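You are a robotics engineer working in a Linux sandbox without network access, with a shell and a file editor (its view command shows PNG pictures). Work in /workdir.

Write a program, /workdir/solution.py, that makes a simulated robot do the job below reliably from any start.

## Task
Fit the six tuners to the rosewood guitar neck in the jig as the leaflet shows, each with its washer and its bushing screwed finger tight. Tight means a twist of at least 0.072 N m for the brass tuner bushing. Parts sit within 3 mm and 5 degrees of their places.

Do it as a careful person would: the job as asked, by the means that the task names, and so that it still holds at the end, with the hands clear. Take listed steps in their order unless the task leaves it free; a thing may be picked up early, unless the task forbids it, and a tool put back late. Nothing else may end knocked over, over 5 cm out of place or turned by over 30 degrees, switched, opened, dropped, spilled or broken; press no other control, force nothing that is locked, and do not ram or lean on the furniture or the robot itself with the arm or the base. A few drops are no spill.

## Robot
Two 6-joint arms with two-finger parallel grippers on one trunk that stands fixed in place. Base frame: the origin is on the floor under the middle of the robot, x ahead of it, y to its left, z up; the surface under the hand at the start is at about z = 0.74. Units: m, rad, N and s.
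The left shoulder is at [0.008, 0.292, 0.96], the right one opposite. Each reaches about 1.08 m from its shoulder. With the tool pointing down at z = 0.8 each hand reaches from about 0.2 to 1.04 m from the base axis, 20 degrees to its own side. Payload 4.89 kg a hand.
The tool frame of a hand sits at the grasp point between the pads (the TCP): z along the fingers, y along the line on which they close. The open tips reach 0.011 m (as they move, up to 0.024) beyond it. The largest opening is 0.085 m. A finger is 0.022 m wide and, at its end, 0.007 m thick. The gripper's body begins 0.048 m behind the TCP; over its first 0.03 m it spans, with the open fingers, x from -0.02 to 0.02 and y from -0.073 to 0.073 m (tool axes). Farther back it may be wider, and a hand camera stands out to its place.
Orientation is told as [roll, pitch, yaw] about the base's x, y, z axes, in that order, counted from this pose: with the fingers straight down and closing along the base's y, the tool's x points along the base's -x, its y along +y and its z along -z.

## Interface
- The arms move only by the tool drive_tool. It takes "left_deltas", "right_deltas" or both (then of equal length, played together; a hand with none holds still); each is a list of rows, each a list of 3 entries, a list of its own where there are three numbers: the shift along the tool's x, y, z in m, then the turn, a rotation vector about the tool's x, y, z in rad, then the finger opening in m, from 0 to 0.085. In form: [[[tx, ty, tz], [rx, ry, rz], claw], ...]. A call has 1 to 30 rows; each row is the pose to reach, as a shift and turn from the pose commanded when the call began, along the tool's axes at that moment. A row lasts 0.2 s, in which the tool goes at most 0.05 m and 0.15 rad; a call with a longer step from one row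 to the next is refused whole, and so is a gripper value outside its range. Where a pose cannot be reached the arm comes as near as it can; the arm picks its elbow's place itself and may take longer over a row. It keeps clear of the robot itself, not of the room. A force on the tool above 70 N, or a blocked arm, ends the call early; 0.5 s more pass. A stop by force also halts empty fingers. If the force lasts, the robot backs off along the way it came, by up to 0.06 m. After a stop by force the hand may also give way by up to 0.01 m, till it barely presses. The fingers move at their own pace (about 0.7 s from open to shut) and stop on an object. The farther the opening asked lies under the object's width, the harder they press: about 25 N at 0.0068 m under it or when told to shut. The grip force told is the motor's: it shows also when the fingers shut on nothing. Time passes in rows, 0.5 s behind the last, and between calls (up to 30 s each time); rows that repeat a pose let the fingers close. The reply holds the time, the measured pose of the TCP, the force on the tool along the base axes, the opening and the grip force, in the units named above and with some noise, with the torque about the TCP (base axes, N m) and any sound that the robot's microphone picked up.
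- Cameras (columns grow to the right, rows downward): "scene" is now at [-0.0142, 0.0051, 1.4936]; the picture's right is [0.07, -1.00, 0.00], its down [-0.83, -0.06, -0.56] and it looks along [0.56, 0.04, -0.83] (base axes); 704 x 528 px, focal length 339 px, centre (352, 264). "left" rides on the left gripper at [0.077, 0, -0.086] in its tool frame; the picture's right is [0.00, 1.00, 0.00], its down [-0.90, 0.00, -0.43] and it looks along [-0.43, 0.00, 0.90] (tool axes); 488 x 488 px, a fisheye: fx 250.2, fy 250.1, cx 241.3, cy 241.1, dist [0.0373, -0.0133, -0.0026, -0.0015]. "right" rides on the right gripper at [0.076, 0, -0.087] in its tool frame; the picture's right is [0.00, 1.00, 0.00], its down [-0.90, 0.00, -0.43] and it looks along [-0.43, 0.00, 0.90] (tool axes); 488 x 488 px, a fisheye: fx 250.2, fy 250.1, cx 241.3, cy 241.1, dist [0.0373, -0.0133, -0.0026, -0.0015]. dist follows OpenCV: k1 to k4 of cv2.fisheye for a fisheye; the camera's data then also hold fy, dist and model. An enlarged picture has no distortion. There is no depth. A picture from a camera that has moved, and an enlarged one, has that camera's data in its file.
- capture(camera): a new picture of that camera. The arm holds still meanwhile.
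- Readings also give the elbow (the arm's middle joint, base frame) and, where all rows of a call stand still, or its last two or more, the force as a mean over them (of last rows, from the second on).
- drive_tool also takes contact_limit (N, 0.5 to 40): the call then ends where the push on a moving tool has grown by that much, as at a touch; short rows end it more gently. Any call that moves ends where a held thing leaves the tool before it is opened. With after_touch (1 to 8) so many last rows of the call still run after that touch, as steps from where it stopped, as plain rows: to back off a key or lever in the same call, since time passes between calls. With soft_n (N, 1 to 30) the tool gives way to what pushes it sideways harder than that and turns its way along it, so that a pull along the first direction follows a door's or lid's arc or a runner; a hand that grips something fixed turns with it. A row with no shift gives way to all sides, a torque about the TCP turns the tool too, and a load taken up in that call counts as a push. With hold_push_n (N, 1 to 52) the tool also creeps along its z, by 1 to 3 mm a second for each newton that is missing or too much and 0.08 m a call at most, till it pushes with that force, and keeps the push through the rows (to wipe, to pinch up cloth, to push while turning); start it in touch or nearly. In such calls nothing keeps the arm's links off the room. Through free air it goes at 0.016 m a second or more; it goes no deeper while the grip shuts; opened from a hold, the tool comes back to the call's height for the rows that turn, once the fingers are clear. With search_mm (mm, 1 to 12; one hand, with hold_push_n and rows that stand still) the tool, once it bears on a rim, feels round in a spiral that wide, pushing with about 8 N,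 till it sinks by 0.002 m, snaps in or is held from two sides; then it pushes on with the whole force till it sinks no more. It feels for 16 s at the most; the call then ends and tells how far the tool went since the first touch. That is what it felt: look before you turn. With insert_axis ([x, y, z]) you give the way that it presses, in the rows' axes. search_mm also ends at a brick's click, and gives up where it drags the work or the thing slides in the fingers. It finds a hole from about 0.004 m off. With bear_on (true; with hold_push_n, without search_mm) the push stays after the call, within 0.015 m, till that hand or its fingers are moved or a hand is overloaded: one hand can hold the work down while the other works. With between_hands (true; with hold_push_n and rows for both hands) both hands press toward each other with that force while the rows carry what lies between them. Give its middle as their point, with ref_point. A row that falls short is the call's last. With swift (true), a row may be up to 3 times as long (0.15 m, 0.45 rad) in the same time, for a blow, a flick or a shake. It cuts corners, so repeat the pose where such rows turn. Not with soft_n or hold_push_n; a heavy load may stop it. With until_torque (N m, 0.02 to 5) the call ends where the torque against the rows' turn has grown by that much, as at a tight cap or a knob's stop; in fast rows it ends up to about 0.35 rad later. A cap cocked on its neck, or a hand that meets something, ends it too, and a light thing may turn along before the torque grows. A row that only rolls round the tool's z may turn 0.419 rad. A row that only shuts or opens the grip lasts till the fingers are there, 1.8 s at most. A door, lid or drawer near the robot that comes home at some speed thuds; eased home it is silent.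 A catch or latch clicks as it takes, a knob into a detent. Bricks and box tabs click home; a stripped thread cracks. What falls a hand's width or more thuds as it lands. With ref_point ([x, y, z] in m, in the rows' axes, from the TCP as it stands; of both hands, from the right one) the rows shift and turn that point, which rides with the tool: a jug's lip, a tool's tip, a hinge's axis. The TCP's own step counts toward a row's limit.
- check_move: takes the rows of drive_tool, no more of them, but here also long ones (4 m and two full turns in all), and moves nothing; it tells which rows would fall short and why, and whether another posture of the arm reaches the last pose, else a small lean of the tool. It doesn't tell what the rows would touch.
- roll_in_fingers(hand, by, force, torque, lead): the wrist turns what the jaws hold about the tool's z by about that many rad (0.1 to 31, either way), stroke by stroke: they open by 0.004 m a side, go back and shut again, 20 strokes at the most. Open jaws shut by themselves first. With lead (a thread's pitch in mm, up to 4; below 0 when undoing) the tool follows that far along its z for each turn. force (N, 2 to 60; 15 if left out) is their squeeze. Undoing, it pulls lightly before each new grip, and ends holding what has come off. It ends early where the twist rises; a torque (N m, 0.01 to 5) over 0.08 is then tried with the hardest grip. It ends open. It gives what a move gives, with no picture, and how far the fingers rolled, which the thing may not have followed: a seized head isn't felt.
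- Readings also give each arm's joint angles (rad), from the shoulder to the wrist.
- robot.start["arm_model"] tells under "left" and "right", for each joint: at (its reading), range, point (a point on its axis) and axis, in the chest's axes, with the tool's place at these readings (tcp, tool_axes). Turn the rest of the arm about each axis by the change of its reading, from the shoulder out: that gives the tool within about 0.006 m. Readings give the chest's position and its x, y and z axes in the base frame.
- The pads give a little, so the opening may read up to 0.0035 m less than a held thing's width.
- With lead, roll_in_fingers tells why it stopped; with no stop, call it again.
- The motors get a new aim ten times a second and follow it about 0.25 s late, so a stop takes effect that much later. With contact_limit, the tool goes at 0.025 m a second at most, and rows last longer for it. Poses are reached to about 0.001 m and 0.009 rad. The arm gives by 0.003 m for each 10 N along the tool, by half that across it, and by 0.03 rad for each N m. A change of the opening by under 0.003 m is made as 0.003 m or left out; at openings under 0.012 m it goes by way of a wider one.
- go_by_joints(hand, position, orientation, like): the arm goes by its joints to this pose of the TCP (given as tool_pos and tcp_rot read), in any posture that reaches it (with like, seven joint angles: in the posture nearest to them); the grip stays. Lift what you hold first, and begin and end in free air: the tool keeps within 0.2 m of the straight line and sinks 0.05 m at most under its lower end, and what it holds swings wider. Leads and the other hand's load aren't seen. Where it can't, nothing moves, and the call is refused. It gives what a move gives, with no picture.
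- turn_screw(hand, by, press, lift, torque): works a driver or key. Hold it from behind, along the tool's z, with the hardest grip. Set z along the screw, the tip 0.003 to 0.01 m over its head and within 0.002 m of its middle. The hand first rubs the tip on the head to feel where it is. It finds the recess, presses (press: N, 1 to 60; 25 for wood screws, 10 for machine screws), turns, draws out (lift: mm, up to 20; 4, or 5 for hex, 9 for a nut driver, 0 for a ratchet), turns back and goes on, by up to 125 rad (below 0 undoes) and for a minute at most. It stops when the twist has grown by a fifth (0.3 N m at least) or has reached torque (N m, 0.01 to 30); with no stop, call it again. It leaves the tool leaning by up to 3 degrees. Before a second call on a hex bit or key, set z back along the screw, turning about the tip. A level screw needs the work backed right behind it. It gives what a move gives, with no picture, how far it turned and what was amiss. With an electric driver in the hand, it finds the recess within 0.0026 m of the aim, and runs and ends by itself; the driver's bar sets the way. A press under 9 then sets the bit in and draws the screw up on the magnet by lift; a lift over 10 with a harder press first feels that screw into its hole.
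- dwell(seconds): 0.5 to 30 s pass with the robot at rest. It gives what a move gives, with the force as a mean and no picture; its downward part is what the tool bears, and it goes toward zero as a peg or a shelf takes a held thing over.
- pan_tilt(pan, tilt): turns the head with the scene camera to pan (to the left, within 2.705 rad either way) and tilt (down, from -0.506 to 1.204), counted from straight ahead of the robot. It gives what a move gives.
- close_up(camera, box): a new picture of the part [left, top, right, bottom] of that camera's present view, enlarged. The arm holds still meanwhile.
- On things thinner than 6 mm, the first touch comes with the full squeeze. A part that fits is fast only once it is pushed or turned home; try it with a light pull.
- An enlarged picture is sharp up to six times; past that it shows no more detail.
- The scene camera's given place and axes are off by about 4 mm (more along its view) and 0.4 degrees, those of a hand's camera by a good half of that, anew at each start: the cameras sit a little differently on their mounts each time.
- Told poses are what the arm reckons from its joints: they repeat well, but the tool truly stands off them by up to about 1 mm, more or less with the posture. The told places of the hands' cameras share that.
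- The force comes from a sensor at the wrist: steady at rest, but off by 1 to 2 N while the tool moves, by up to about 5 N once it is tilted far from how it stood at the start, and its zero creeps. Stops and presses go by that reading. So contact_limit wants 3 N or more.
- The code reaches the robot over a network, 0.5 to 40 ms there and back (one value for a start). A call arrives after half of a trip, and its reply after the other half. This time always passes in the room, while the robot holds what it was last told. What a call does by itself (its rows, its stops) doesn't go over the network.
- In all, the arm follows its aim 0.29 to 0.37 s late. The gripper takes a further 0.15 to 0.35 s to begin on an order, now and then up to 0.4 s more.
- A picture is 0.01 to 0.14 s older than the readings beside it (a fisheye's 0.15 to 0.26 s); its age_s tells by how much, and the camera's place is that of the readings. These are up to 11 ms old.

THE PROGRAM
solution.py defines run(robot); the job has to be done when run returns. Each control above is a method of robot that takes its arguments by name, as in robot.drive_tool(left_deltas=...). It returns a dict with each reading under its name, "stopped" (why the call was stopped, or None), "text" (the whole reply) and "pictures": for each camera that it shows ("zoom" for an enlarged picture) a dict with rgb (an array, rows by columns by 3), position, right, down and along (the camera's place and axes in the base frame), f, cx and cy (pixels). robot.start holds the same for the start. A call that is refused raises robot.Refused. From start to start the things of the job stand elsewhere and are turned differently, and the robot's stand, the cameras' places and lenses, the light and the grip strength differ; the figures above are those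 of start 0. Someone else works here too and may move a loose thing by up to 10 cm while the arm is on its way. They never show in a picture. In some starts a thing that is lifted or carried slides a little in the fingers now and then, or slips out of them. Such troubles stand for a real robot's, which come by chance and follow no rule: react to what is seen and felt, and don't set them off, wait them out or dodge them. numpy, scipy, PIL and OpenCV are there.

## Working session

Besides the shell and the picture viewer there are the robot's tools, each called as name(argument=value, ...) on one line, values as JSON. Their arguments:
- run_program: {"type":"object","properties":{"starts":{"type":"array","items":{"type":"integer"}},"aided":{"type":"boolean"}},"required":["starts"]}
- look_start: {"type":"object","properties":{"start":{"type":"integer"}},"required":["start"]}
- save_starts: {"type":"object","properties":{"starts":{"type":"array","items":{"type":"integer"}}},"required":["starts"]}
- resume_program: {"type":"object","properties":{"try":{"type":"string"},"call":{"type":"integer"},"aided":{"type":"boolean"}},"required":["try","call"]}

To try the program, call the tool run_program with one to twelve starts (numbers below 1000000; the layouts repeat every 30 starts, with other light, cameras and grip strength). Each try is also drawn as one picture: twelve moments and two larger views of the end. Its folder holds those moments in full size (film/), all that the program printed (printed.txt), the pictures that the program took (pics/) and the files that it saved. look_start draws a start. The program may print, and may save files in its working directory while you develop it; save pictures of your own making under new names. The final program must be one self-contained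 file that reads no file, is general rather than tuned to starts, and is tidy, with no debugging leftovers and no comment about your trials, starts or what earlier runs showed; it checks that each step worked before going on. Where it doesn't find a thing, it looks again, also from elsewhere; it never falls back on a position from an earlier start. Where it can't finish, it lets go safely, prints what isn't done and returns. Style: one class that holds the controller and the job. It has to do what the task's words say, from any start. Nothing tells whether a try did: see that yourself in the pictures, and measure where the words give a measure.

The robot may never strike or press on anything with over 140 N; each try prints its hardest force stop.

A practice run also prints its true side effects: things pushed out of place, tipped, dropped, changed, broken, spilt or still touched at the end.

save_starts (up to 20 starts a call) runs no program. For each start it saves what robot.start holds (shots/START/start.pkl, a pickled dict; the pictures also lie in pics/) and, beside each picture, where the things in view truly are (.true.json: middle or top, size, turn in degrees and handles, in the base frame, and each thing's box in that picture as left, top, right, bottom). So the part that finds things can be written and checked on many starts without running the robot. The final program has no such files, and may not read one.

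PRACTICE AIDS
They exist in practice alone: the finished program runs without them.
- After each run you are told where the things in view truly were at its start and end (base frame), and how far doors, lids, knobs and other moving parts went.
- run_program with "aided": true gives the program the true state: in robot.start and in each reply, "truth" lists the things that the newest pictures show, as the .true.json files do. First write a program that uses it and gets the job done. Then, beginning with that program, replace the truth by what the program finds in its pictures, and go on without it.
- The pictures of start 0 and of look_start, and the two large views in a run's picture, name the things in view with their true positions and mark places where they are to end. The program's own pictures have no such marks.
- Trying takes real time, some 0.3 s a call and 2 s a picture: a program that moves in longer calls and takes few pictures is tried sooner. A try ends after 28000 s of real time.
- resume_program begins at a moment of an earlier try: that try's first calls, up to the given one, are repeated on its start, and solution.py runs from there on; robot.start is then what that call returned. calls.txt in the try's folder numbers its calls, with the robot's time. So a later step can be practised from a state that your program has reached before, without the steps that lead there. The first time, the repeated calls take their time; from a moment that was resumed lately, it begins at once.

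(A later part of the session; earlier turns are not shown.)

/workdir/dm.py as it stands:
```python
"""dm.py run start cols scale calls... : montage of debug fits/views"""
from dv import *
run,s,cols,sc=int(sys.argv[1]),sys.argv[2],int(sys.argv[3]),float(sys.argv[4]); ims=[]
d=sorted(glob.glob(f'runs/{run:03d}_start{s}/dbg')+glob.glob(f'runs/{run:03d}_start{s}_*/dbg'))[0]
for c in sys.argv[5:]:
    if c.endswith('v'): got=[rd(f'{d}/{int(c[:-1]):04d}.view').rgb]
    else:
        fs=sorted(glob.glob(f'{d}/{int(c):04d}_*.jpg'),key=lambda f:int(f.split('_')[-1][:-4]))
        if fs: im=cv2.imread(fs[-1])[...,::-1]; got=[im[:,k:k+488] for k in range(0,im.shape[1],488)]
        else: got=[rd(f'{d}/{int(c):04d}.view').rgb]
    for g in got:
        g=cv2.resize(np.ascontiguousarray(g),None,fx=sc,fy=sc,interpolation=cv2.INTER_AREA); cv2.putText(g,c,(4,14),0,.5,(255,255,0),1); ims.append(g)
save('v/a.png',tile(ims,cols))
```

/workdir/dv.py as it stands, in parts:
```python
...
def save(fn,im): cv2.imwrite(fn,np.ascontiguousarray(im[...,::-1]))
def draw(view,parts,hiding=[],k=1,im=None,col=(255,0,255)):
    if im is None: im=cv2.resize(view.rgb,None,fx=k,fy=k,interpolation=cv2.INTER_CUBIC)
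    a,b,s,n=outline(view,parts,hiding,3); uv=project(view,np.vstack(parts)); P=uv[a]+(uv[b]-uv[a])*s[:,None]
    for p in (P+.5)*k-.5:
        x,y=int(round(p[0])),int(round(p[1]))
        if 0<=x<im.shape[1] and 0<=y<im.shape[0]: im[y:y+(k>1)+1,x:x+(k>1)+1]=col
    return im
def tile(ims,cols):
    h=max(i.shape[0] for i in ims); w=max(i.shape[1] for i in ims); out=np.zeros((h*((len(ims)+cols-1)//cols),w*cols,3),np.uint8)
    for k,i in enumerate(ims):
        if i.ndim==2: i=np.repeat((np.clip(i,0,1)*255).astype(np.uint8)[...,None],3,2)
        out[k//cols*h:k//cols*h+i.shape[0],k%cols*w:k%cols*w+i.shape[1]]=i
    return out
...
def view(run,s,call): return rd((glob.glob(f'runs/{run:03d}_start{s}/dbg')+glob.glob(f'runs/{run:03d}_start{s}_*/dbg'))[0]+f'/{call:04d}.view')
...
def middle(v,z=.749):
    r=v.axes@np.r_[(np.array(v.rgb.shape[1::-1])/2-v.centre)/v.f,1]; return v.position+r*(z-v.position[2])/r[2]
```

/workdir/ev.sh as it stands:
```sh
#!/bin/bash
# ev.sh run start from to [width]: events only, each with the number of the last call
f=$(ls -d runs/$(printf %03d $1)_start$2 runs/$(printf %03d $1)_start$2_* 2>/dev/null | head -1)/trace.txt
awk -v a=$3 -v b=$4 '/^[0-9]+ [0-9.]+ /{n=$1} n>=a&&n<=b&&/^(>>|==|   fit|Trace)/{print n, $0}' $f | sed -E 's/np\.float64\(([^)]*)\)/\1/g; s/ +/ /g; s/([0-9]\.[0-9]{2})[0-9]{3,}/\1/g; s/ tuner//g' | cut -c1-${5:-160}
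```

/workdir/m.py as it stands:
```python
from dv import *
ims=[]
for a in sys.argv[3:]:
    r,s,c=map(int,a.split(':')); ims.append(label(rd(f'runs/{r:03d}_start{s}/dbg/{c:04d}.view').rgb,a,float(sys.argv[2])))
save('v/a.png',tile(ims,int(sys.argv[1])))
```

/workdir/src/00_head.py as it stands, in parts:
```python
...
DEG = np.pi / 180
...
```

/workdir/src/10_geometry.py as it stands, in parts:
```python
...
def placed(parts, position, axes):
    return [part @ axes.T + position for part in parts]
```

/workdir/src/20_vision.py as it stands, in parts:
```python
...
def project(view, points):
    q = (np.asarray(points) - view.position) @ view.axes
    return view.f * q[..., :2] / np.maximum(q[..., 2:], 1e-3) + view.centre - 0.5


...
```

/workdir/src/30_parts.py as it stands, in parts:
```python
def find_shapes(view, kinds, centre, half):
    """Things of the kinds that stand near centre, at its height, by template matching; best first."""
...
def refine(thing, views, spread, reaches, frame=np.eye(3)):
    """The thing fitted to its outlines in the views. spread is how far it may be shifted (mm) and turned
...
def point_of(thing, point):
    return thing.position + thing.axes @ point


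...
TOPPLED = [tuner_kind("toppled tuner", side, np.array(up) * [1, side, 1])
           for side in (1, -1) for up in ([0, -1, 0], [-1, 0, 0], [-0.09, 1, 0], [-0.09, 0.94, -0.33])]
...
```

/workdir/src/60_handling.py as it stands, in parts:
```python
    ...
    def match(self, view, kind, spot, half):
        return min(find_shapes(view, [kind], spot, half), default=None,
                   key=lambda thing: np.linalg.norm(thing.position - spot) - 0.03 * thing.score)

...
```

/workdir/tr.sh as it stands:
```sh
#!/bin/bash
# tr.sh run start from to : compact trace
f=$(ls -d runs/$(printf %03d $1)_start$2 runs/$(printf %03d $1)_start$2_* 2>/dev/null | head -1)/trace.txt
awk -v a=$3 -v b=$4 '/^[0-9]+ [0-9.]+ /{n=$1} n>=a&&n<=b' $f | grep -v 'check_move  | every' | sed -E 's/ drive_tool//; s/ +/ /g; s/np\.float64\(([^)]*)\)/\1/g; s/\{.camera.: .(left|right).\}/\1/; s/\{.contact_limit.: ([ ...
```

View /workdir/v/a.png

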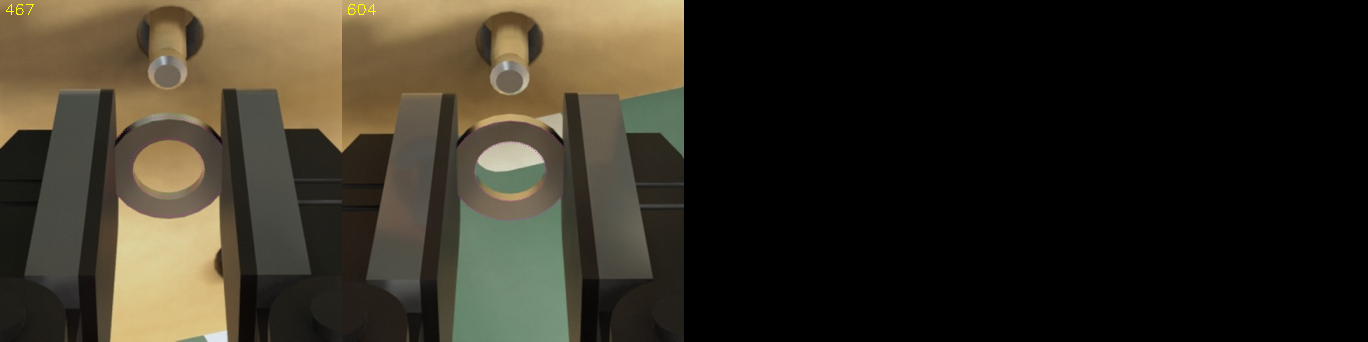

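```bash
cd /workdir; grep -h -A1 "in hand" runs/03[45]_*/trace.txt | grep -B1 "held \[.*\] \[" | grep "in hand" | awk '{printf "%.1f\n",$4}' | sort | uniq -c; ./tr.sh 35 145 74 84 170; ./tr.sh 35 145 152 161 170;  ./tr.sh 35 145 214 220 170; ./ev.sh 35 145 546 700 250 | grep -v ' fit \|seen' | head -12; python3 dm.py 35 145 5 0.6 143v 203v 263v 392v 447v 508v 187v 193v 241v 313v
```

```text
      7 0.7
     10 0.8
     34 0.9
     69 1.0
74 77.7 close_up left
 fit 0074_14 [-0.85 -0.47 0.92 -0. 0. 5.01 0.95 0.52] [0.98 0.98]
>> fits [('bass tuner', 0.9, 0.98)]
 fit 0074_15 [-0.14 -0. 0. 0. -0. 0.96 0. 0. ] [0.98]
75 79.3 l [407.5 346.8 819.2 0. 5. 0. ] w25.8 g0.1 F[1.1, -1.3, 0.9] M[0.18, 0.15, -0.01] 
76 80.5 l [407.5 346.9 819.3 0. 5. 0. ] w25.8 g0.1 F[1.2, -1.4, 0.7] M[0.2, 0.16, -0.01] 
77 81.4 l [407.3 346.8 819.2 9. -3. 0. ] w25.8 g0.0 F[0.9, -1.2, 0.6] M[0.17, 0.14, -0.01] 
78 84.9 CL3.0 l [407.8 346.9 778.9 7. -2. 0. ] w25.8 g0.1 F[1.7, -1.1, 0.3] M[0.15, 0.26, 0.0] 
79 86.1 l [407.8 346.9 779. 7. -2. 0. ] w20.1 g45.0 F[1.5, -1.1, 0.4] M[0.17, 0.23, 0.0] 
80 87.4 l [407.8 346.9 779. 7. -2. 0. ] w20.1 g45.5 F[1.5, -1.1, 0.2] M[0.15, 0.22, 0.0] 
81 89.0 l [407.3 346.9 818.8 7. -2. 0. ] w0.0 g36.2 F[0.9, -1.2, 0.0] M[0.19, 0.13, -0.02] | the held thing left the tool; the commanded pose is now the measured one
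>> TROUBLE the left arm was stopped on its way
82 90.5 l [407.4 346.9 818.7 7. -2. 0. ] w22.0 g0.0 F[1.2, -1.1, -0.1] M[0.16, 0.17, -0.02] 
83 91.8 l [407.4 346.9 818.7 7. -2. 0. ] w22.0 g0.0 F[0.8, -1.2, 0.0] M[0.18, 0.11, -0.03] 
84 93.0 l [407. 346.8 858.9 7. -2. 0. ] w22.0 g0.1 F[1.1, -1.5, -0.4] M[0.21, 0.16, -0.01] 
== checkpoint 84 ('fit_tuner', (0,))
152 166.3 l [ 421.5 395.8 820.3 -1963. -347. 5. ] w59.7 g0.0 F[1.0, -2.4, 0.5] M[0.36, 0.15, -0.09] 
153 168.4 l [ 421.5 395.8 820.4 -1963. -347. 5. ] w19.8 g0.0 F[0.8, -2.4, 0.3] M[0.35, 0.13, -0.08] 
154 169.7 l [ 421.5 395.8 820.4 -1963. -347. 5. ] w19.8 g0.0 F[0.7, -2.6, 0.2] M[0.36, 0.12, -0.09] 
155 170.6 l [ 421.5 395.7 820.4 -1960. -351. -4. ] w19.8 g0.0 F[0.0, -2.0, 0.0] M[0.27, 0.01, -0.06] 
156 174.7 CL3.0 l [ 421.4 395.8 775.5 -1960. -351. -2. ] w19.8 g0.1 F[0.5, -1.1, 0.9] M[0.24, 0.04, -0.04] | TOUCH
157 175.6 l [ 421.3 395.8 776.7 -1960. -351. -4. ] w19.8 g0.1 F[0.7, -1.8, 0.2] M[0.25, 0.11, -0.07] 
158 177.2 l [ 421.6 395.9 778.3 -1960. -351. -2. ] w0.0 g34.8 F[-0.2, -1.1, 5.6] M[0.21, -0.01, -0.03] 
159 178.5 l [ 421.6 395.9 778.3 -1960. -351. -2. ] w0.0 g34.8 F[0.1, -1.1, 5.4] M[0.2, 0.03, -0.05] 
>> TROUBLE the fingers do not hold the part
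160 180.2 l [ 421.5 395.9 778.6 -1960. -351. -4. ] w22.0 g0.1 F[-0.1, -1.4, 0.3] M[0.24, -0.01, -0.04] 
161 181.5 l [ 421.6 395.9 778.6 -1960. -351. -4. ] w22.0 g0.1 F[-0.1, -1.3, 0.2] M[0.21, -0.02, -0.05] 
214 231.5 l [ 419.4 392.5 820.7 -2073. -347. 0. ] w18.6 g0.0 F[0.4, -1.7, -0.1] M[0.23, 0.09, -0.06] 
215 232.4 l [ 419.4 392.5 820.7 -2073. -347. 0. ] w18.6 g0.1 F[0.5, -1.7, -0.1] M[0.23, 0.1, -0.06] 
216 236.5 CL3.0 l [ 419.3 392.7 775.4 -2073. -347. 0. ] w18.6 g0.0 F[0.0, -1.6, 1.6] M[0.31, 0.0, -0.05] | TOUCH
217 237.4 l [ 419.2 392.7 776.4 -2073. -347. 0. ] w18.6 g0.1 F[0.0, -2.2, 0.5] M[0.34, 0.01, -0.05] 
218 238.8 l [ 419.3 393.3 778. -2073. -346. 0. ] w0.0 g35.4 F[0.4, -0.5, 5.8] M[0.22, 0.07, -0.07] 
219 240.1 l [ 419.3 393.2 778. -2073. -347. 0. ] w0.0 g35.2 F[0.6, -0.6, 5.7] M[0.2, 0.09, -0.08] 
>> TROUBLE the fingers do not hold the part
220 242.0 l [ 419.4 393.3 778.2 -2073. -347. 0. ] w22.0 g0.0 F[0.3, -1.5, 0.5] M[0.25, 0.06, -0.07] 
546 >> close [('bass', 0.16), ('treble', 0.16), ('toppled0', 0.17), ('toppled1', 0.24), ('toppled2', 0.19), ('toppled3', 0.15), ('toppled4', 0.21), ('toppled5', 0.27), ('toppled6', 0.18), ('toppled7', 0.17)]
552 >> close [('bass', 0.18), ('treble', 0.13), ('toppled0', 0.14), ('toppled1', 0.24), ('toppled2', 0.13), ('toppled3', 0.2), ('toppled4', 0.18), ('toppled5', 0.17), ('toppled6', 0.14), ('toppled7', 0.19)]
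562 >> close [('toppled0', 0.68), ('toppled1', 0.39), ('toppled2', 0.3), ('toppled3', 0.25), ('toppled4', 0.33), ('toppled5', 0.52), ('toppled6', 0.6), ('toppled7', 0.5)]
562 >> grasps left [(2.4, 180, 0, 0), (5.9, 180, -20, 0), (10.4, 0, -20, 0), (11.9, 270, -20, 0)]
589 == checkpoint 589 ('fit_tuner', (2,))
595 >> close [('bass', 0.98), ('treble', 0.34), ('toppled0', 0.13), ('toppled1', 0.21), ('toppled2', 0.12), ('toppled3', 0.15), ('toppled4', 0.1), ('toppled5', 0.16), ('toppled6', 0.13), ('toppled7', 0.24)]
595 >> grasps left [(2.0, 0, 0, 0), (7.0, 60, 0, 0), (7.0, 90, 0, 0), (7.0, 120, 0, 0)]
602 >> fits [('bass', 0.5, 0.93)]
615 >> in hand 0.98
615 >> held [-0.7676 -0.0699 29.926 ] 0.98
617 >> depth [-0.0534 0.2255 -0.832 ]
630 >> seated [-0.428 0.1239 -0.954 ] -1.16 0.77
```

View /workdir/v/a.png

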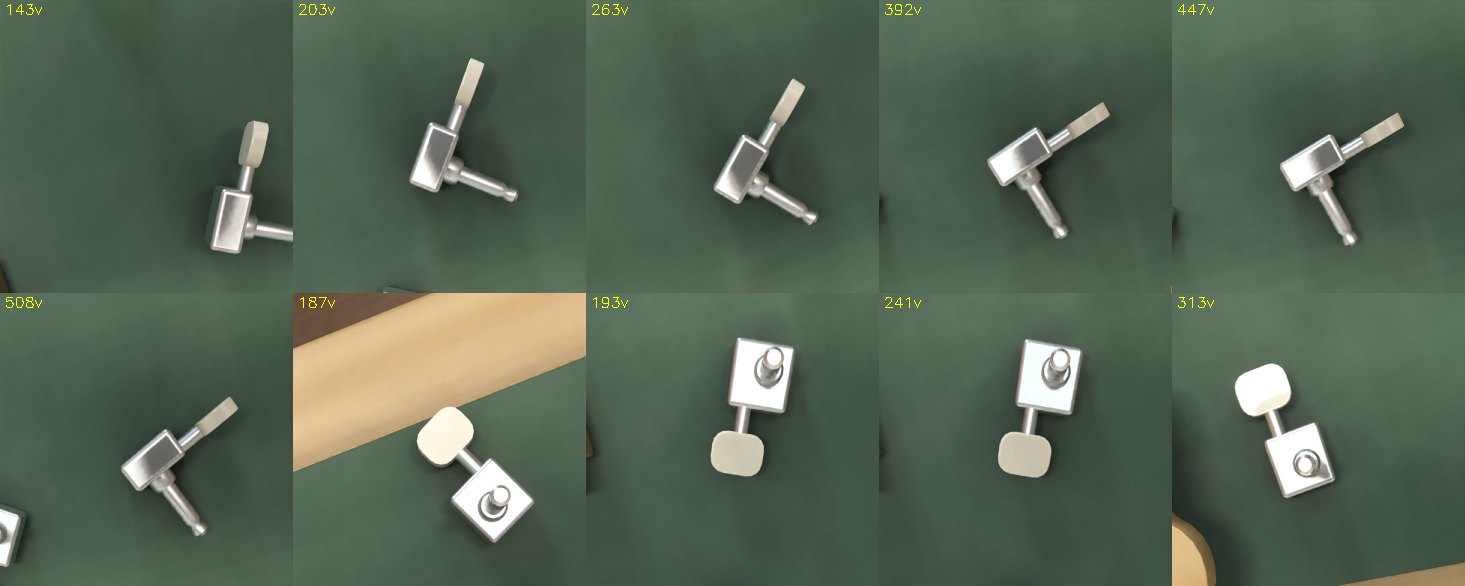

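```bash
cd /workdir; ./tr.sh 35 145 570 589 150; grep -h -A12 "grasps left \[([0-9.]*, 180, -20" runs/03[2-5]_*/trace.txt >/dev/null; cat > t2.py <<'EOF'
from dv import *
ims=[]
for r,s,c in [(35,145,143),(35,145,392),(35,145,562)]:
    v=view(r,s,c); m=middle(v)
    t=find_shapes(v,[TOPPLED[0]],m,.045)[0]
    f=refine(t,[v],(2,2,0,0,0,8),(2,1.5,1,.5))
    g=refine(f,[v],(2,2,1,15,15,8),(2,1.5,1,1,.5,.5),f.axes)
    print(c,round(f.score,2),round(g.score,2),Rotation.from_matrix(f.axes.T@g.axes).as_rotvec()/DEG,g.position*1000)
    im=draw(v,placed(f.kind.edged,f.position,f.axes),k=2); u,w=(project(v,point_of(f,[.005,0,.01]))*2).astype(int)
    u=np.clip(u,240,976-240);w=np.clip(w,240,976-240); ims.append(im[w-240:w+240,u-240:u+240])
save('v/a.png',tile(ims,3))
for k in TOPPLED[:4]: print(k.post*1000,k.key*1000,[p[:,2].min().round(4) for p in k.solid])
EOF
python3 t2.py
```

```text
570 615.0 l [ 453.8 416.5 858.3 -2480. -2. 4. ] w60.0 g0.1 F[0.2, -0.8, 0.8] M[0.16, 0.0, 0.01] 
571 616.5 l [ 453.6 416.4 822.5 -2478. -2. 2. ] w60.0 g0.0 F[0.2, -0.3, 0.6] M[0.06, 0.0, 0.01] 
572 618.6 l [ 453.6 416.4 821.6 -2478. -2. 2. ] w18.6 g0.0 F[0.1, -0.3, 0.0] M[0.06, 0.01, 0.01] 
573 619.8 l [ 453.6 416.4 821.6 -2478. -2. 2. ] w18.6 g0.1 F[0.2, -0.2, 0.5] M[0.05, 0.02, 0.02] 
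574 620.7 l [ 453.6 416.4 821.6 -2478. -2. 2. ] w18.6 g0.1 F[0.2, -0.3, 0.5] M[0.05, 0.03, 0.02] 
575 625.0 CL3.0 l [ 453.9 416.2 773.5 -2478. -2. 2. ] w18.6 g0.0 F[0.9, -0.1, 1.9] M[0.04, 0.06, 0.0] | TOUCH
576 625.9 l [ 454.2 416.3 774.3 -2478. -2. 2. ] w18.6 g0.0 F[0.2, 0.0, 1.1] M[0.01, 0.01, 0.01] 
577 627.4 l [ 454.2 416.3 774.3 -2478. -2. 2. ] w5.7 g42.6 F[0.1, -0.4, 1.0] M[0.05, -0.01, 0.01] 
578 628.6 l [ 454.2 416.3 774.3 -2478. -2. 2. ] w5.7 g41.6 F[-0.1, -0.4, 1.1] M[0.05, -0.03, 0.0] 
579 630.3 l [ 453.7 416.2 829.3 -2478. -2. 2. ] w5.7 g42.4 F[0.7, -0.4, 0.1] M[0.08, 0.08, -0.01] 
582 631.2 l [ 453.9 416.3 858.9 -2478. -2. 2. ] w5.7 g41.8 F[0.0, 0.2, -0.1] M[0.0, -0.01, -0.01] 
583 635.9 l [ 426.4 375.7 858.8 -295. 569. -2. ] w5.7 g42.1 F[0.5, 0.1, 1.5] M[-0.04, -0.02, 0.02] 
584 640.0 l [ 403.3 342.6 858.8 1567. 1047. -5. ] w5.7 g42.5 F[0.2, -1.7, 1.6] M[0.4, 0.01, -0.02] 
585 641.7 l [ 403.6 342.1 790.9 1567. 1047. -5. ] w5.7 g42.0 F[0.6, -2.1, 1.6] M[0.42, 0.03, -0.04] 
586 643.1 CL3.0 l [ 403.5 342. 786.6 1569. 1047. -4. ] w5.7 g42.1 F[0.7, -2.5, 3.4] M[0.48, 0.04, -0.04] | TOUCH
587 644.4 l [ 403.5 342. 786.6 1567. 1047. -4. ] w18.6 g0.2 F[0.5, -2.2, 2.5] M[0.5, 0.03, -0.04] 
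588 645.7 l [ 403.5 342. 786.6 1567. 1047. -4. ] w18.6 g0.1 F[0.9, -2.4, 2.4] M[0.5, 0.05, -0.08] 
589 647.0 l [ 403.3 342.1 841.3 1567. 1046. -5. ] w18.6 g0.0 F[0.4, -2.2, 0.9] M[0.32, 0.02, -0.05] 
== checkpoint 589 ('fit_tuner', (2,))
143 0.75 0.78 [-0.0917 -0.2003  0.1062] [407.3647 366.0168 749.9886]
392 0.7 0.71 [-0.7682  1.6259  0.0701] [440.8032 409.3422 749.7357]
562 0.68 0.68 [-0.0095  0.707  -0.068 ] [433.5458 402.8312 749.9053]
[18.95   -1.5     7.9499] [ 3.25   25.3    13.9499] [np.float64(0.0191), np.float64(0.005), np.float64(0.0049), np.float64(0.0119)]
[18.95    2.      8.8999] [ 3.25   -4.     35.6999] [np.float64(0.02), np.float64(0.0287), np.float64(0.0059), np.float64(0.0199)]
[18.95    1.6732 12.7237] [  3.25   -25.5567   9.1501] [np.float64(0.0191), np.float64(0.0), np.float64(0.0097), np.float64(0.0058)]
[18.4987  1.6838  7.4839] [  2.5499 -25.5661   9.4363] [np.float64(0.018), np.float64(0.0), np.float64(0.0), np.float64(0.0059)]
```

View /workdir/v/a.png

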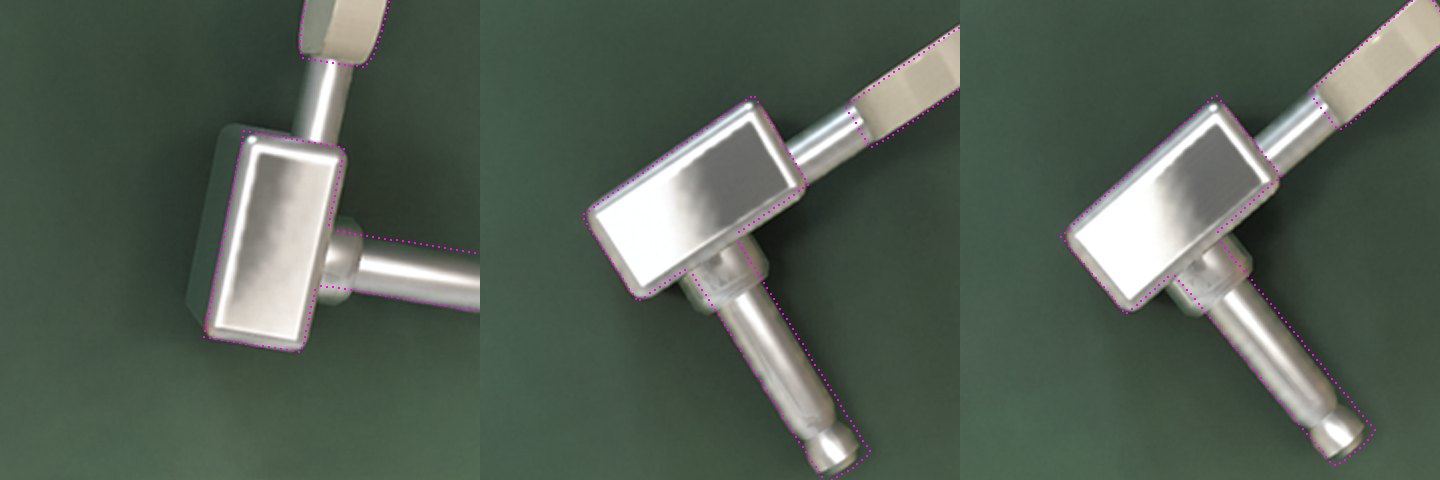

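```bash
cd /workdir; cat > t3.py <<'EOF'
import glob,re,ast
for f in sorted(glob.glob('runs/03[3-5]_*/trace.txt')):
    L=open(f).read().split('\n'); last=None
    for i,l in enumerate(L):
        if l.startswith('>> close'):
            c=ast.literal_eval(l[9:]); last=max(c,key=lambda x:x[1]) if c else None
        if l.startswith('>> grasps') and last and 'toppled' in last[0]:
            g=re.sub(r'np\.float64\(([^)]*)\)',r'\1',l); g=ast.literal_eval(g[g.index('['):])[0]
            out=[];pitch=None
            for m in L[i+1:i+80]:
                if 'contact_limit' in m and pitch is None:
                    p=re.search(r'l \[([^\]]*)\]',m)
                    if p: p=p.group(1).split(); pitch=(p[2],p[4])
                w=re.search(r' w([0-9.]+) g([0-9.]+)',m)
                if w and float(w.group(2))>5 and not out: out.append('w'+w.group(1))
                if 'TROUBLE' in m: out.append(m[11:45])
                if m.startswith('== checkpoint'): break
            nxt=[ast.literal_eval(m[9:]) for m in L[i+1:i+400] if m.startswith('>> close')][:1]
            nxt=max(nxt[0],key=lambda x:x[1]) if nxt and nxt[0] else None
            print(f[5:18],last[0][-1],last[1],g[1:3],pitch,out,'->',nxt)
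EOF
python3 t3.py
```

```text
033_start2/tr 5 0.75 (180, -20) ('777.4', '-351.') ['w5.7'] -> ('bass tuner', 0.97)
033_start2/tr 0 0.65 (180, -20) ('777.6', '-346.') ['w5.7', 'the left arm was stopped on its wa'] -> ('toppled tuner4', 0.27)
033_start2/tr 2 0.62 (180, -20) ('780.', '-349.') ['w5.7'] -> ('bass tuner', 0.98)
033_start22/t 0 0.67 (180, -20) ('777.2', '-347.') ['w0.0', 'the fingers do not hold the part'] -> ('toppled tuner4', 0.28)
033_start22/t 0 0.65 (180, -20) ('777.3', '-353.') ['w5.6'] -> ('bass tuner', 0.99)
033_start22/t 2 0.55 (90, 0) ('776.5', '-3.') ['w4.8'] -> ('toppled tuner5', 0.69)
033_start22/t 5 0.69 (0, -20) ('777.7', '-351.') ['w5.6', 'the left arm was stopped on its wa'] -> ('toppled tuner4', 0.29)
033_start22/t 3 0.58 (180, 0) ('776.3', '2.') ['w5.6'] -> ('treble tuner', 0.99)
033_start22/t 2 0.63 (180, 0) ('775.9', '0.') ['w5.6'] -> ('treble tuner', 0.93)
033_start24/t 0 0.82 (180, -20) None ['the toppled tuner0 has moved'] -> ('toppled tuner4', 0.34)
033_start24/t 0 0.77 (180, -20) None ['the toppled tuner0 has moved'] -> ('toppled tuner4', 0.37)
033_start24/t 0 0.75 (180, -20) None ['the toppled tuner0 has moved'] -> ('toppled tuner4', 0.32)
033_start24/t 0 0.73 (180, -20) None ['the toppled tuner0 has moved'] -> ('toppled tuner4', 0.36)
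033_start24/t 0 0.73 (180, -20) None ['the toppled tuner0 has moved'] -> ('toppled tuner4', 0.36)
033_start24/t 0 0.71 (180, -20) None ['the toppled tuner0 has moved'] -> ('toppled tuner4', 0.38)
033_start24/t 0 0.84 (180, -20) None ['the toppled tuner0 has moved'] -> ('toppled tuner4', 0.3)
033_start24/t 0 0.81 (180, -20) None ['the toppled tuner0 has moved'] -> ('toppled tuner4', 0.37)
033_start24/t 0 0.84 (180, -20) None ['the toppled tuner0 has moved'] -> ('toppled tuner4', 0.31)
033_start24/t 0 0.84 (180, -20) ('795.', '-2.') ['the toppled tuner0 has moved'] -> ('treble tuner', 0.98)
033_start24/t 3 0.53 (180, -20) ('777.6', '-352.') ['w5.5'] -> ('treble tuner', 0.97)
033_start24/t 0 0.77 (180, -20) None ['the toppled tuner0 has moved'] -> ('toppled tuner4', 0.37)
033_start24/t 4 0.5 (90, -20) ('802.2', '-347.') ['w0.0', 'the fingers do not hold the part'] -> ('toppled tuner4', 0.33)
033_start24/t 0 0.83 (180, 0) ('776.4', '-2.') ['w5.5'] -> ('bass tuner', 0.98)
033_start24/t 3 0.51 (270, -20) None ['the toppled tuner3 has moved'] -> ('toppled tuner4', 0.37)
033_start24/t 4 0.51 (90, -20) ('801.7', '-352.') ['w0.0', 'the fingers do not hold the part'] -> ('toppled tuner4', 0.34)
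033_start24/t 3 0.51 (270, -20) None ['the toppled tuner3 has moved'] -> None
033_start25/t 2 0.52 (180, -20) ('777.', '-349.') ['w5.8'] -> ('bass tuner', 0.96)Traceback (most recent call last):
  File "/workdir/t3.py", line 8, in <module>
    g=re.sub(r'np\.float64\(([^)]*)\)',r'\1',l); g=ast.literal_eval(g[g.index('['):])[0]
                                                   ~~~~~~~~~~~~~~~~~~~~~~~~~~~~~~~~~~^^^
IndexError: list index out of range
```

```bash
cd /workdir; sed -i "s/and 'toppled' in last\[0\]:/and 'toppled' in last[0] and '(' in l:/; s/03\[3-5\]/03[4-5]/" t3.py; python3 t3.py; for a in "144 340 400" "146 190 225" "148 130 166" "148 470 507"; do set -- $a; echo "--- $1"; ./ev.sh 35 $1 $2 $3 130 | grep -v ' fit \|seen' | tail -4; ./tr.sh 35 $1 $(($3-6)) $3 130 | grep -v '^>>\|^==\| fit'; done
```

```text
034_start1/tr 5 0.56 (180, -20) ('775.6', '-344.') ['w5.8'] -> ('bass tuner', 0.96)
034_start20/t 4 0.65 (0, -20) ('775.5', '-346.') ['w5.6'] -> ('toppled tuner4', 0.66)
034_start20/t 4 0.66 (0, -20) ('775.3', '-349.') ['w5.6'] -> ('toppled tuner4', 0.65)
034_start20/t 4 0.65 (180, -20) ('775.6', '-346.') ['w5.6', 'the left arm was stopped on its wa'] -> ('toppled tuner6', 0.28)
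034_start20/t 2 0.48 (90, 22) ('806.2', '380.') ['w0.0', 'the fingers do not hold the part'] -> ('toppled tuner5', 0.36)
034_start20/t 0 0.73 (180, 0) ('773.2', '-4.') ['w5.6'] -> ('treble tuner', 0.99)
034_start25/t 4 0.63 (180, 0) ('773.1', '0.') ['w5.8'] -> ('bass tuner', 0.96)
034_start25/t 0 0.49 (180, 0) ('773.', '-2.') ['w5.8'] -> ('bass tuner', 0.98)
034_start25/t 0 0.45 (180, -20) ('773.2', '-1.') ['w5.8'] -> ('bass tuner', 0.97)
034_start25/t 5 0.51 (180, -20) ('775.4', '-351.') ['w0.0', 'the fingers do not hold the part'] -> ('toppled tuner6', 0.28)
034_start25/t 6 0.69 (180, -20) ('775.5', '-346.') ['w5.8'] -> ('treble tuner', 0.98)
034_start25/t 2 0.62 (180, -20) ('775.4', '-352.') ['w5.8'] -> ('treble tuner', 0.95)
035_start141/ 6 0.59 (180, -20) ('775.2', '-351.') ['w5.5'] -> ('bass tuner', 0.98)
035_start144/ 0 0.47 (270, -20) ('834.5', '-347.') ['something is in the way of the top'] -> ('toppled tuner5', 0.41)
035_start145/ 0 0.75 (180, -20) ('775.5', '-351.') ['w0.0', 'the fingers do not hold the part'] -> None
035_start145/ 0 0.67 (180, -20) ('775.4', '-347.') ['w0.0', 'the fingers do not hold the part'] -> ('toppled tuner5', 0.28)
035_start145/ 0 0.64 (180, -20) ('775.7', '-345.') ['w0.0', 'the fingers do not hold the part'] -> ('toppled tuner1', 0.28)
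035_start145/ 0 0.68 (180, -20) ('775.3', '-345.') ['w0.0', 'the fingers do not hold the part'] -> ('toppled tuner5', 0.27)
035_start145/ 0 0.66 (180, -20) ('775.4', '-349.') ['w0.0', 'the fingers do not hold the part'] -> ('toppled tuner5', 0.28)
035_start145/ 0 0.69 (180, -20) ('775.5', '-347.') ['w0.0', 'the fingers do not hold the part'] -> ('toppled tuner5', 0.27)
035_start145/ 0 0.68 (180, 0) ('773.5', '-2.') ['w5.7'] -> ('bass tuner', 0.98)
035_start146/ 5 0.44 (270, -20) ('792.4', '-349.') ['w0.0', 'the fingers do not hold the part'] -> ('toppled tuner5', 0.28)
035_start148/ 5 0.5 (270, -20) ('801.8', '-349.') ['w0.0', 'the fingers do not hold the part'] -> None
035_start148/ 5 0.48 (180, -20) ('801.3', '-346.') ['w0.0', 'the fingers do not hold the part'] -> ('treble tuner', 0.84)
--- 144
374 >> grasps left [(17.4, 270, -20, 0), (18.3, 90, 0, 0), (18.5, 270, 0, 0), (18.7, 90, 22, 0)]
388 >> TROUBLE something is in the way of the toppled0
389 == checkpoint 389 ('fit_tuner', (5,))
398 >> seated [-0.5348 -0.3565 -0.2134] 0.03 0.05
395 434.4 l [ 412.4 196.8 858.6 -869. -2. 0. ] w40.5 g0.1 F[0.0, 0.0, 0.3] M[-0.01, 0.01, 0.0] 
396 437.8 l [412.5 196.8 858.7 874. -2. 0. ] w40.5 g0.0 F[0.5, 0.3, -0.1] M[-0.05, 0.07, 0.01] 
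397 439.2 l [412.6 196.9 847.2 873. -1. 0. ] w40.5 g0.0 F[0.1, -0.1, 1.0] M[0.0, 0.01, 0.01] 
398 439.2 close_up left
--- 146
206 >> close [('bass', 0.18), ('bass', 0.14), ('treble', 0.27), ('toppled0', 0.18), ('toppled1', 0.13), ('toppled1', 0.16), ('topp
206 >> grasps left [(10.0, 270, -20, 0), (11.3, 90, 0, 0), (11.3, 270, 0, 0), (12.8, 90, 22, 0)]
222 >> TROUBLE the fingers do not hold the part
225 == checkpoint 225 ('fit_tuner', (2,))
219 233.7 l [ 183.4 168.3 847.7 -3150.2 -349. 0. ] w19.7 g0.1 F[-0.3, -0.9, 1.3] M[0.16, -0.12, -0.04] 
220 238.1 CL3.0 l [ 182.8 168.2 792.4 -3150.2 -349. -2. ] w19.7 g0.1 F[-0.2, -0.7, 1.5] M[0.11, -0.11, -0.02] 
221 239.4 l [ 182.8 168.2 792.4 -3150.2 -349. -2. ] w0.0 g25.1 F[-0.1, -0.5, 1.8] M[0.1, -0.12, -0.03] 
222 240.7 l [ 182.8 168.2 792.4 -3150.2 -349. -2. ] w0.0 g24.7 F[-0.5, -0.8, 1.5] M[0.14, -0.14, -0.03] 
223 242.2 l [ 182.8 168.2 792.4 -3150.2 -349. -2. ] w22.0 g0.0 F[0.0, -0.7, 1.7] M[0.13, -0.08, -0.03] 
224 243.4 l [ 182.8 168.2 792.4 -3150.2 -349. -2. ] w22.0 g0.0 F[-0.1, -0.5, 1.7] M[0.1, -0.11, -0.02] 
225 244.9 l [ 182.6 168.3 858.9 -3150.2 -348. 0. ] w22.0 g0.0 F[-0.2, -0.4, 1.2] M[0.09, -0.11, -0.03] 
--- 148
143 >> close [('bass', 0.19), ('treble', 0.18), ('toppled0', 0.22), ('toppled1', 0.3), ('toppled2', 0.16), ('toppled3', 0.22), ('t
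149 >> close [('toppled1', 0.42), ('toppled5', 0.5), ('toppled5', 0.41)]
149 >> grasps left [(10.0, 270, -20, 0), (11.0, 180, -20, 0), (11.3, 90, 0, 0), (11.3, 270, 0, 0)]
164 >> TROUBLE the fingers do not hold the part
160 168.6 l [ 185.6 167.2 856.4 -3178.2 -347. -4. ] w19.2 g0.0 F[0.7, -0.2, -0.4] M[0.03, 0.12, 0.03] 
161 169.5 l [ 184.1 167.3 856.8 -3178.2 -347. -4. ] w19.2 g0.0 F[0.8, -0.1, -0.5] M[0.0, 0.14, 0.02] 
162 174.0 CL3.0 l [ 184.7 167. 801.8 -3178.2 -349. -4. ] w19.2 g0.0 F[0.3, -0.7, -0.4] M[0.09, 0.09, 0.0] 
163 175.3 l [ 184.7 167.1 801.8 -3180.2 -347. 5. ] w0.0 g18.1 F[0.2, -0.6, -0.6] M[0.08, 0.08, 0.0] 
164 176.6 l [ 184.7 167.1 801.8 -3180.2 -347. 5. ] w0.0 g18.7 F[0.2, -0.7, -0.6] M[0.09, 0.08, 0.0] 
165 177.9 l [ 184.7 167.1 801.8 -3180.2 -347. 5. ] w22.0 g0.0 F[0.1, -0.7, -0.4] M[0.1, 0.04, 0.0] 
166 179.2 l [ 184.7 167.1 801.8 -3180.2 -347. 5. ] w22.0 g0.1 F[0.3, -0.7, -0.4] M[0.09, 0.08, 0.0] 
--- 148
482 == checkpoint 482 ('fit_tuner', (5,))
488 >> close [('toppled1', 0.41), ('toppled3', 0.31), ('toppled3', 0.27), ('toppled5', 0.48), ('toppled5', 0.42)]
488 >> grasps left [(9.5, 180, -20, 0), (10.0, 270, -20, 0), (11.3, 90, 0, 0), (11.3, 270, 0, 0)]
505 >> TROUBLE the fingers do not hold the part
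501 545.1 l [ 185.5 166.6 856.2 -3227.2 -346. -3. ] w18.4 g0.1 F[0.4, -0.2, -0.2] M[0.04, 0.07, 0.01] 
502 546.0 l [ 185.5 166.6 856.2 -3227.2 -346. -3. ] w18.4 g0.0 F[0.7, 0.1, 0.1] M[-0.01, 0.08, 0.03] 
503 550.5 CL3.0 l [ 186.2 166.2 801.3 -3236.2 -346. -4. ] w18.4 g0.1 F[0.1, -0.2, 0.0] M[0.04, 0.01, 0.0] 
504 551.8 l [ 186.2 166.2 801.3 -3236.2 -346. -4. ] w0.0 g19.4 F[0.0, -0.4, 0.2] M[0.07, 0.0, -0.01] 
505 553.1 l [ 186.1 166.2 801.3 -3236.2 -346. -4. ] w0.0 g19.4 F[0.0, -0.3, 0.1] M[0.04, 0.0, 0.0] 
506 554.6 l [ 186.1 166.2 801.3 -3236.2 -346. -4. ] w22.0 g0.0 F[0.2, -0.1, 0.2] M[0.03, 0.01, 0.01] 
507 555.9 l [ 186.1 166.2 801.3 -3236.2 -346. -4. ] w22.0 g0.1 F[0.0, -0.3, 0.3] M[0.05, -0.02, -0.01] 
```

```bash
cd /workdir; ./ev.sh 35 144 330 389 400 | grep 'seen\|close' | tail -4; ./tr.sh 35 144 385 388 130; ./ev.sh 35 148 130 150 400 | grep 'seen'; python3 dm.py 35 144 5 0.6 374; cp v/a.png v/b1.png;  python3 m.py 4 0.7 35:144:374 35:146:206 35:148:149 35:148:488
```

```text
356 >> close []
362 >> close []
368 >> close []
374 >> close [('bass', 0.14), ('bass', 0.2), ('treble', 0.19), ('treble', 0.34), ('toppled0', 0.47), ('toppled1', 0.1), ('toppled1', 0.06), ('toppled2', 0.11), ('toppled3', 0.13), ('toppled3', 0.14), ('toppled4', 0.11), ('toppled4', 0.13), ('toppled5', 0.06), ('toppled5', 0.06), ('toppled6', 0.05), ('toppled6', 0.05)]
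385 423.3 l [ 647.5 254.4 834.8 -2990. -355. 5. ] w19.5 g0.0 F[1.0, 0.4, 0.5] M[-0.07, 0.11, 0.01] 
386 424.6 l [ 647.5 254.4 834.7 -2990. -355. 5. ] w19.5 g0.1 F[0.9, 0.2, 0.2] M[-0.05, 0.12, 0.01] 
387 425.5 l [ 648.7 254.4 834.8 -2986. -351. -3. ] w19.5 g0.1 F[0.4, 0.6, 0.1] M[-0.08, 0.06, 0.05] 
388 426.5 CL3.0 l [ 648.7 254.3 834.5 -2986. -347. -2. ] w19.5 g0.2 F[0.8, 0.0, 0.1] M[-0.03, 0.11, 0.0] | TOUCH
>> TROUBLE something is in the way of the toppled tuner0
132 >> seen [('treble', [0.244, 0.273, 0.749], 0.88), ('treble', [0.236, 0.349, 0.749], 0.88), ('toppled1', [0.237, 0.321, 0.749], 0.62), ('toppled5', [0.273, 0.27, 0.749], 0.62), ('toppled1', [0.181, 0.199, 0.749], 0.58), ('bass', [0.18, 0.225, 0.749], 0.54)]
```

View /workdir/v/a.png

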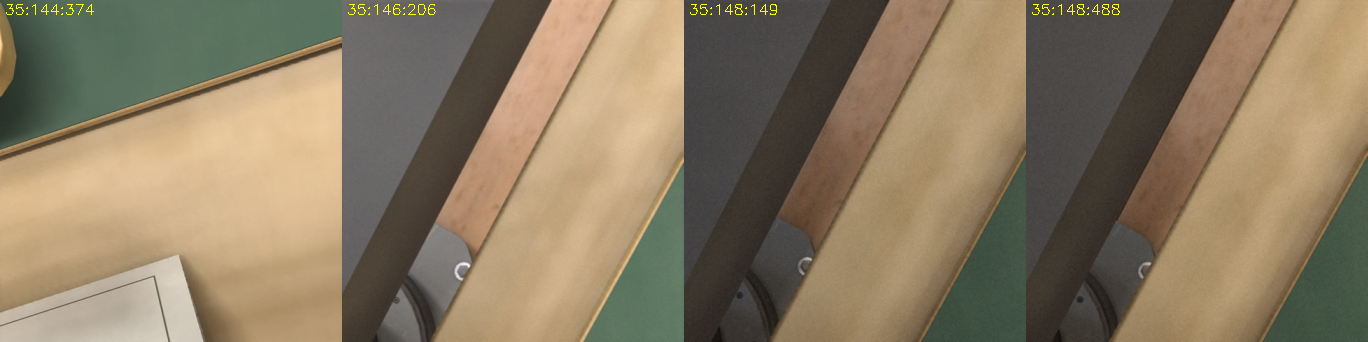

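```bash
cd /workdir; grep -h "close \[('neck'" runs/03[2-5]_*/trace.txt | sort | uniq -c; cat > t3.py <<'EOF'
import glob,re,ast,collections
H=collections.defaultdict(list)
for f in sorted(glob.glob('runs/03[45]_*/trace.txt')):
    L=open(f).read().split('\n'); last=None;n=0
    for i,l in enumerate(L):
        m=re.match(r'(\d+) [0-9.]+ ',l)
        if m: n=m.group(1)
        if l.startswith('>> close'):
            c=ast.literal_eval(l[9:]); last=max(c,key=lambda x:x[1]) if c else None
            if last and last[1]>.3 and last[1]<.66: H[re.sub(r'\d','',last[0])].append((last[1],f[6:8]+':'+f[14:].split('/')[0]+':'+n))
for k,v in H.items(): print(k,sorted(v,reverse=True)[:32])
EOF
python3 t3.py
```

```text
     30 >> close [('neck', 1.0)]
toppled tuner [(0.65, '34:20:516'), (0.65, '34:20:447'), (0.64, '35:145:263'), (0.64, '34:25:671'), (0.64, '34:25:659'), (0.63, '34:25:97'), (0.62, '34:25:687'), (0.59, '35:141:169'), (0.56, '34:1:221'), (0.51, '34:25:427'), (0.5, '35:148:149'), (0.49, '34:25:201'), (0.48, '35:148:488'), (0.48, '34:20:569'), (0.47, '35:144:374'), (0.45, '34:25:318'), (0.44, '35:146:206'), (0.43, '34:20:608'), (0.42, '35:144:194'), (0.41, '35:144:408'), (0.41, '34:20:434'), (0.4, '35:129:133'), (0.38, '34:20:438'), (0.37, '34:20:565'), (0.36, '35:146:254'), (0.36, '34:25:468'), (0.36, '34:20:604'), (0.35, '35:148:127'), (0.35, '34:23:340'), (0.35, '34:20:612'), (0.35, '34:20:561'), (0.34, '34:20:430')]
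upright bushing [(0.44, '34:1:755')]
upended bushing [(0.65, '35:132:1221'), (0.56, '34:8:739'), (0.55, '34:8:1058'), (0.49, '34:4:986'), (0.49, '34:13:783'), (0.46, '34:1:1116'), (0.4, '34:1:797'), (0.39, '34:4:691')]
tilted bushing [(0.55, '34:13:928'), (0.48, '34:20:935')]
bushing [(0.65, '34:20:1105'), (0.61, '34:20:1060'), (0.55, '34:17:1019')]
treble tuner [(0.57, '34:3:469'), (0.57, '34:3:421'), (0.37, '34:4:207'), (0.34, '34:4:179')]
```

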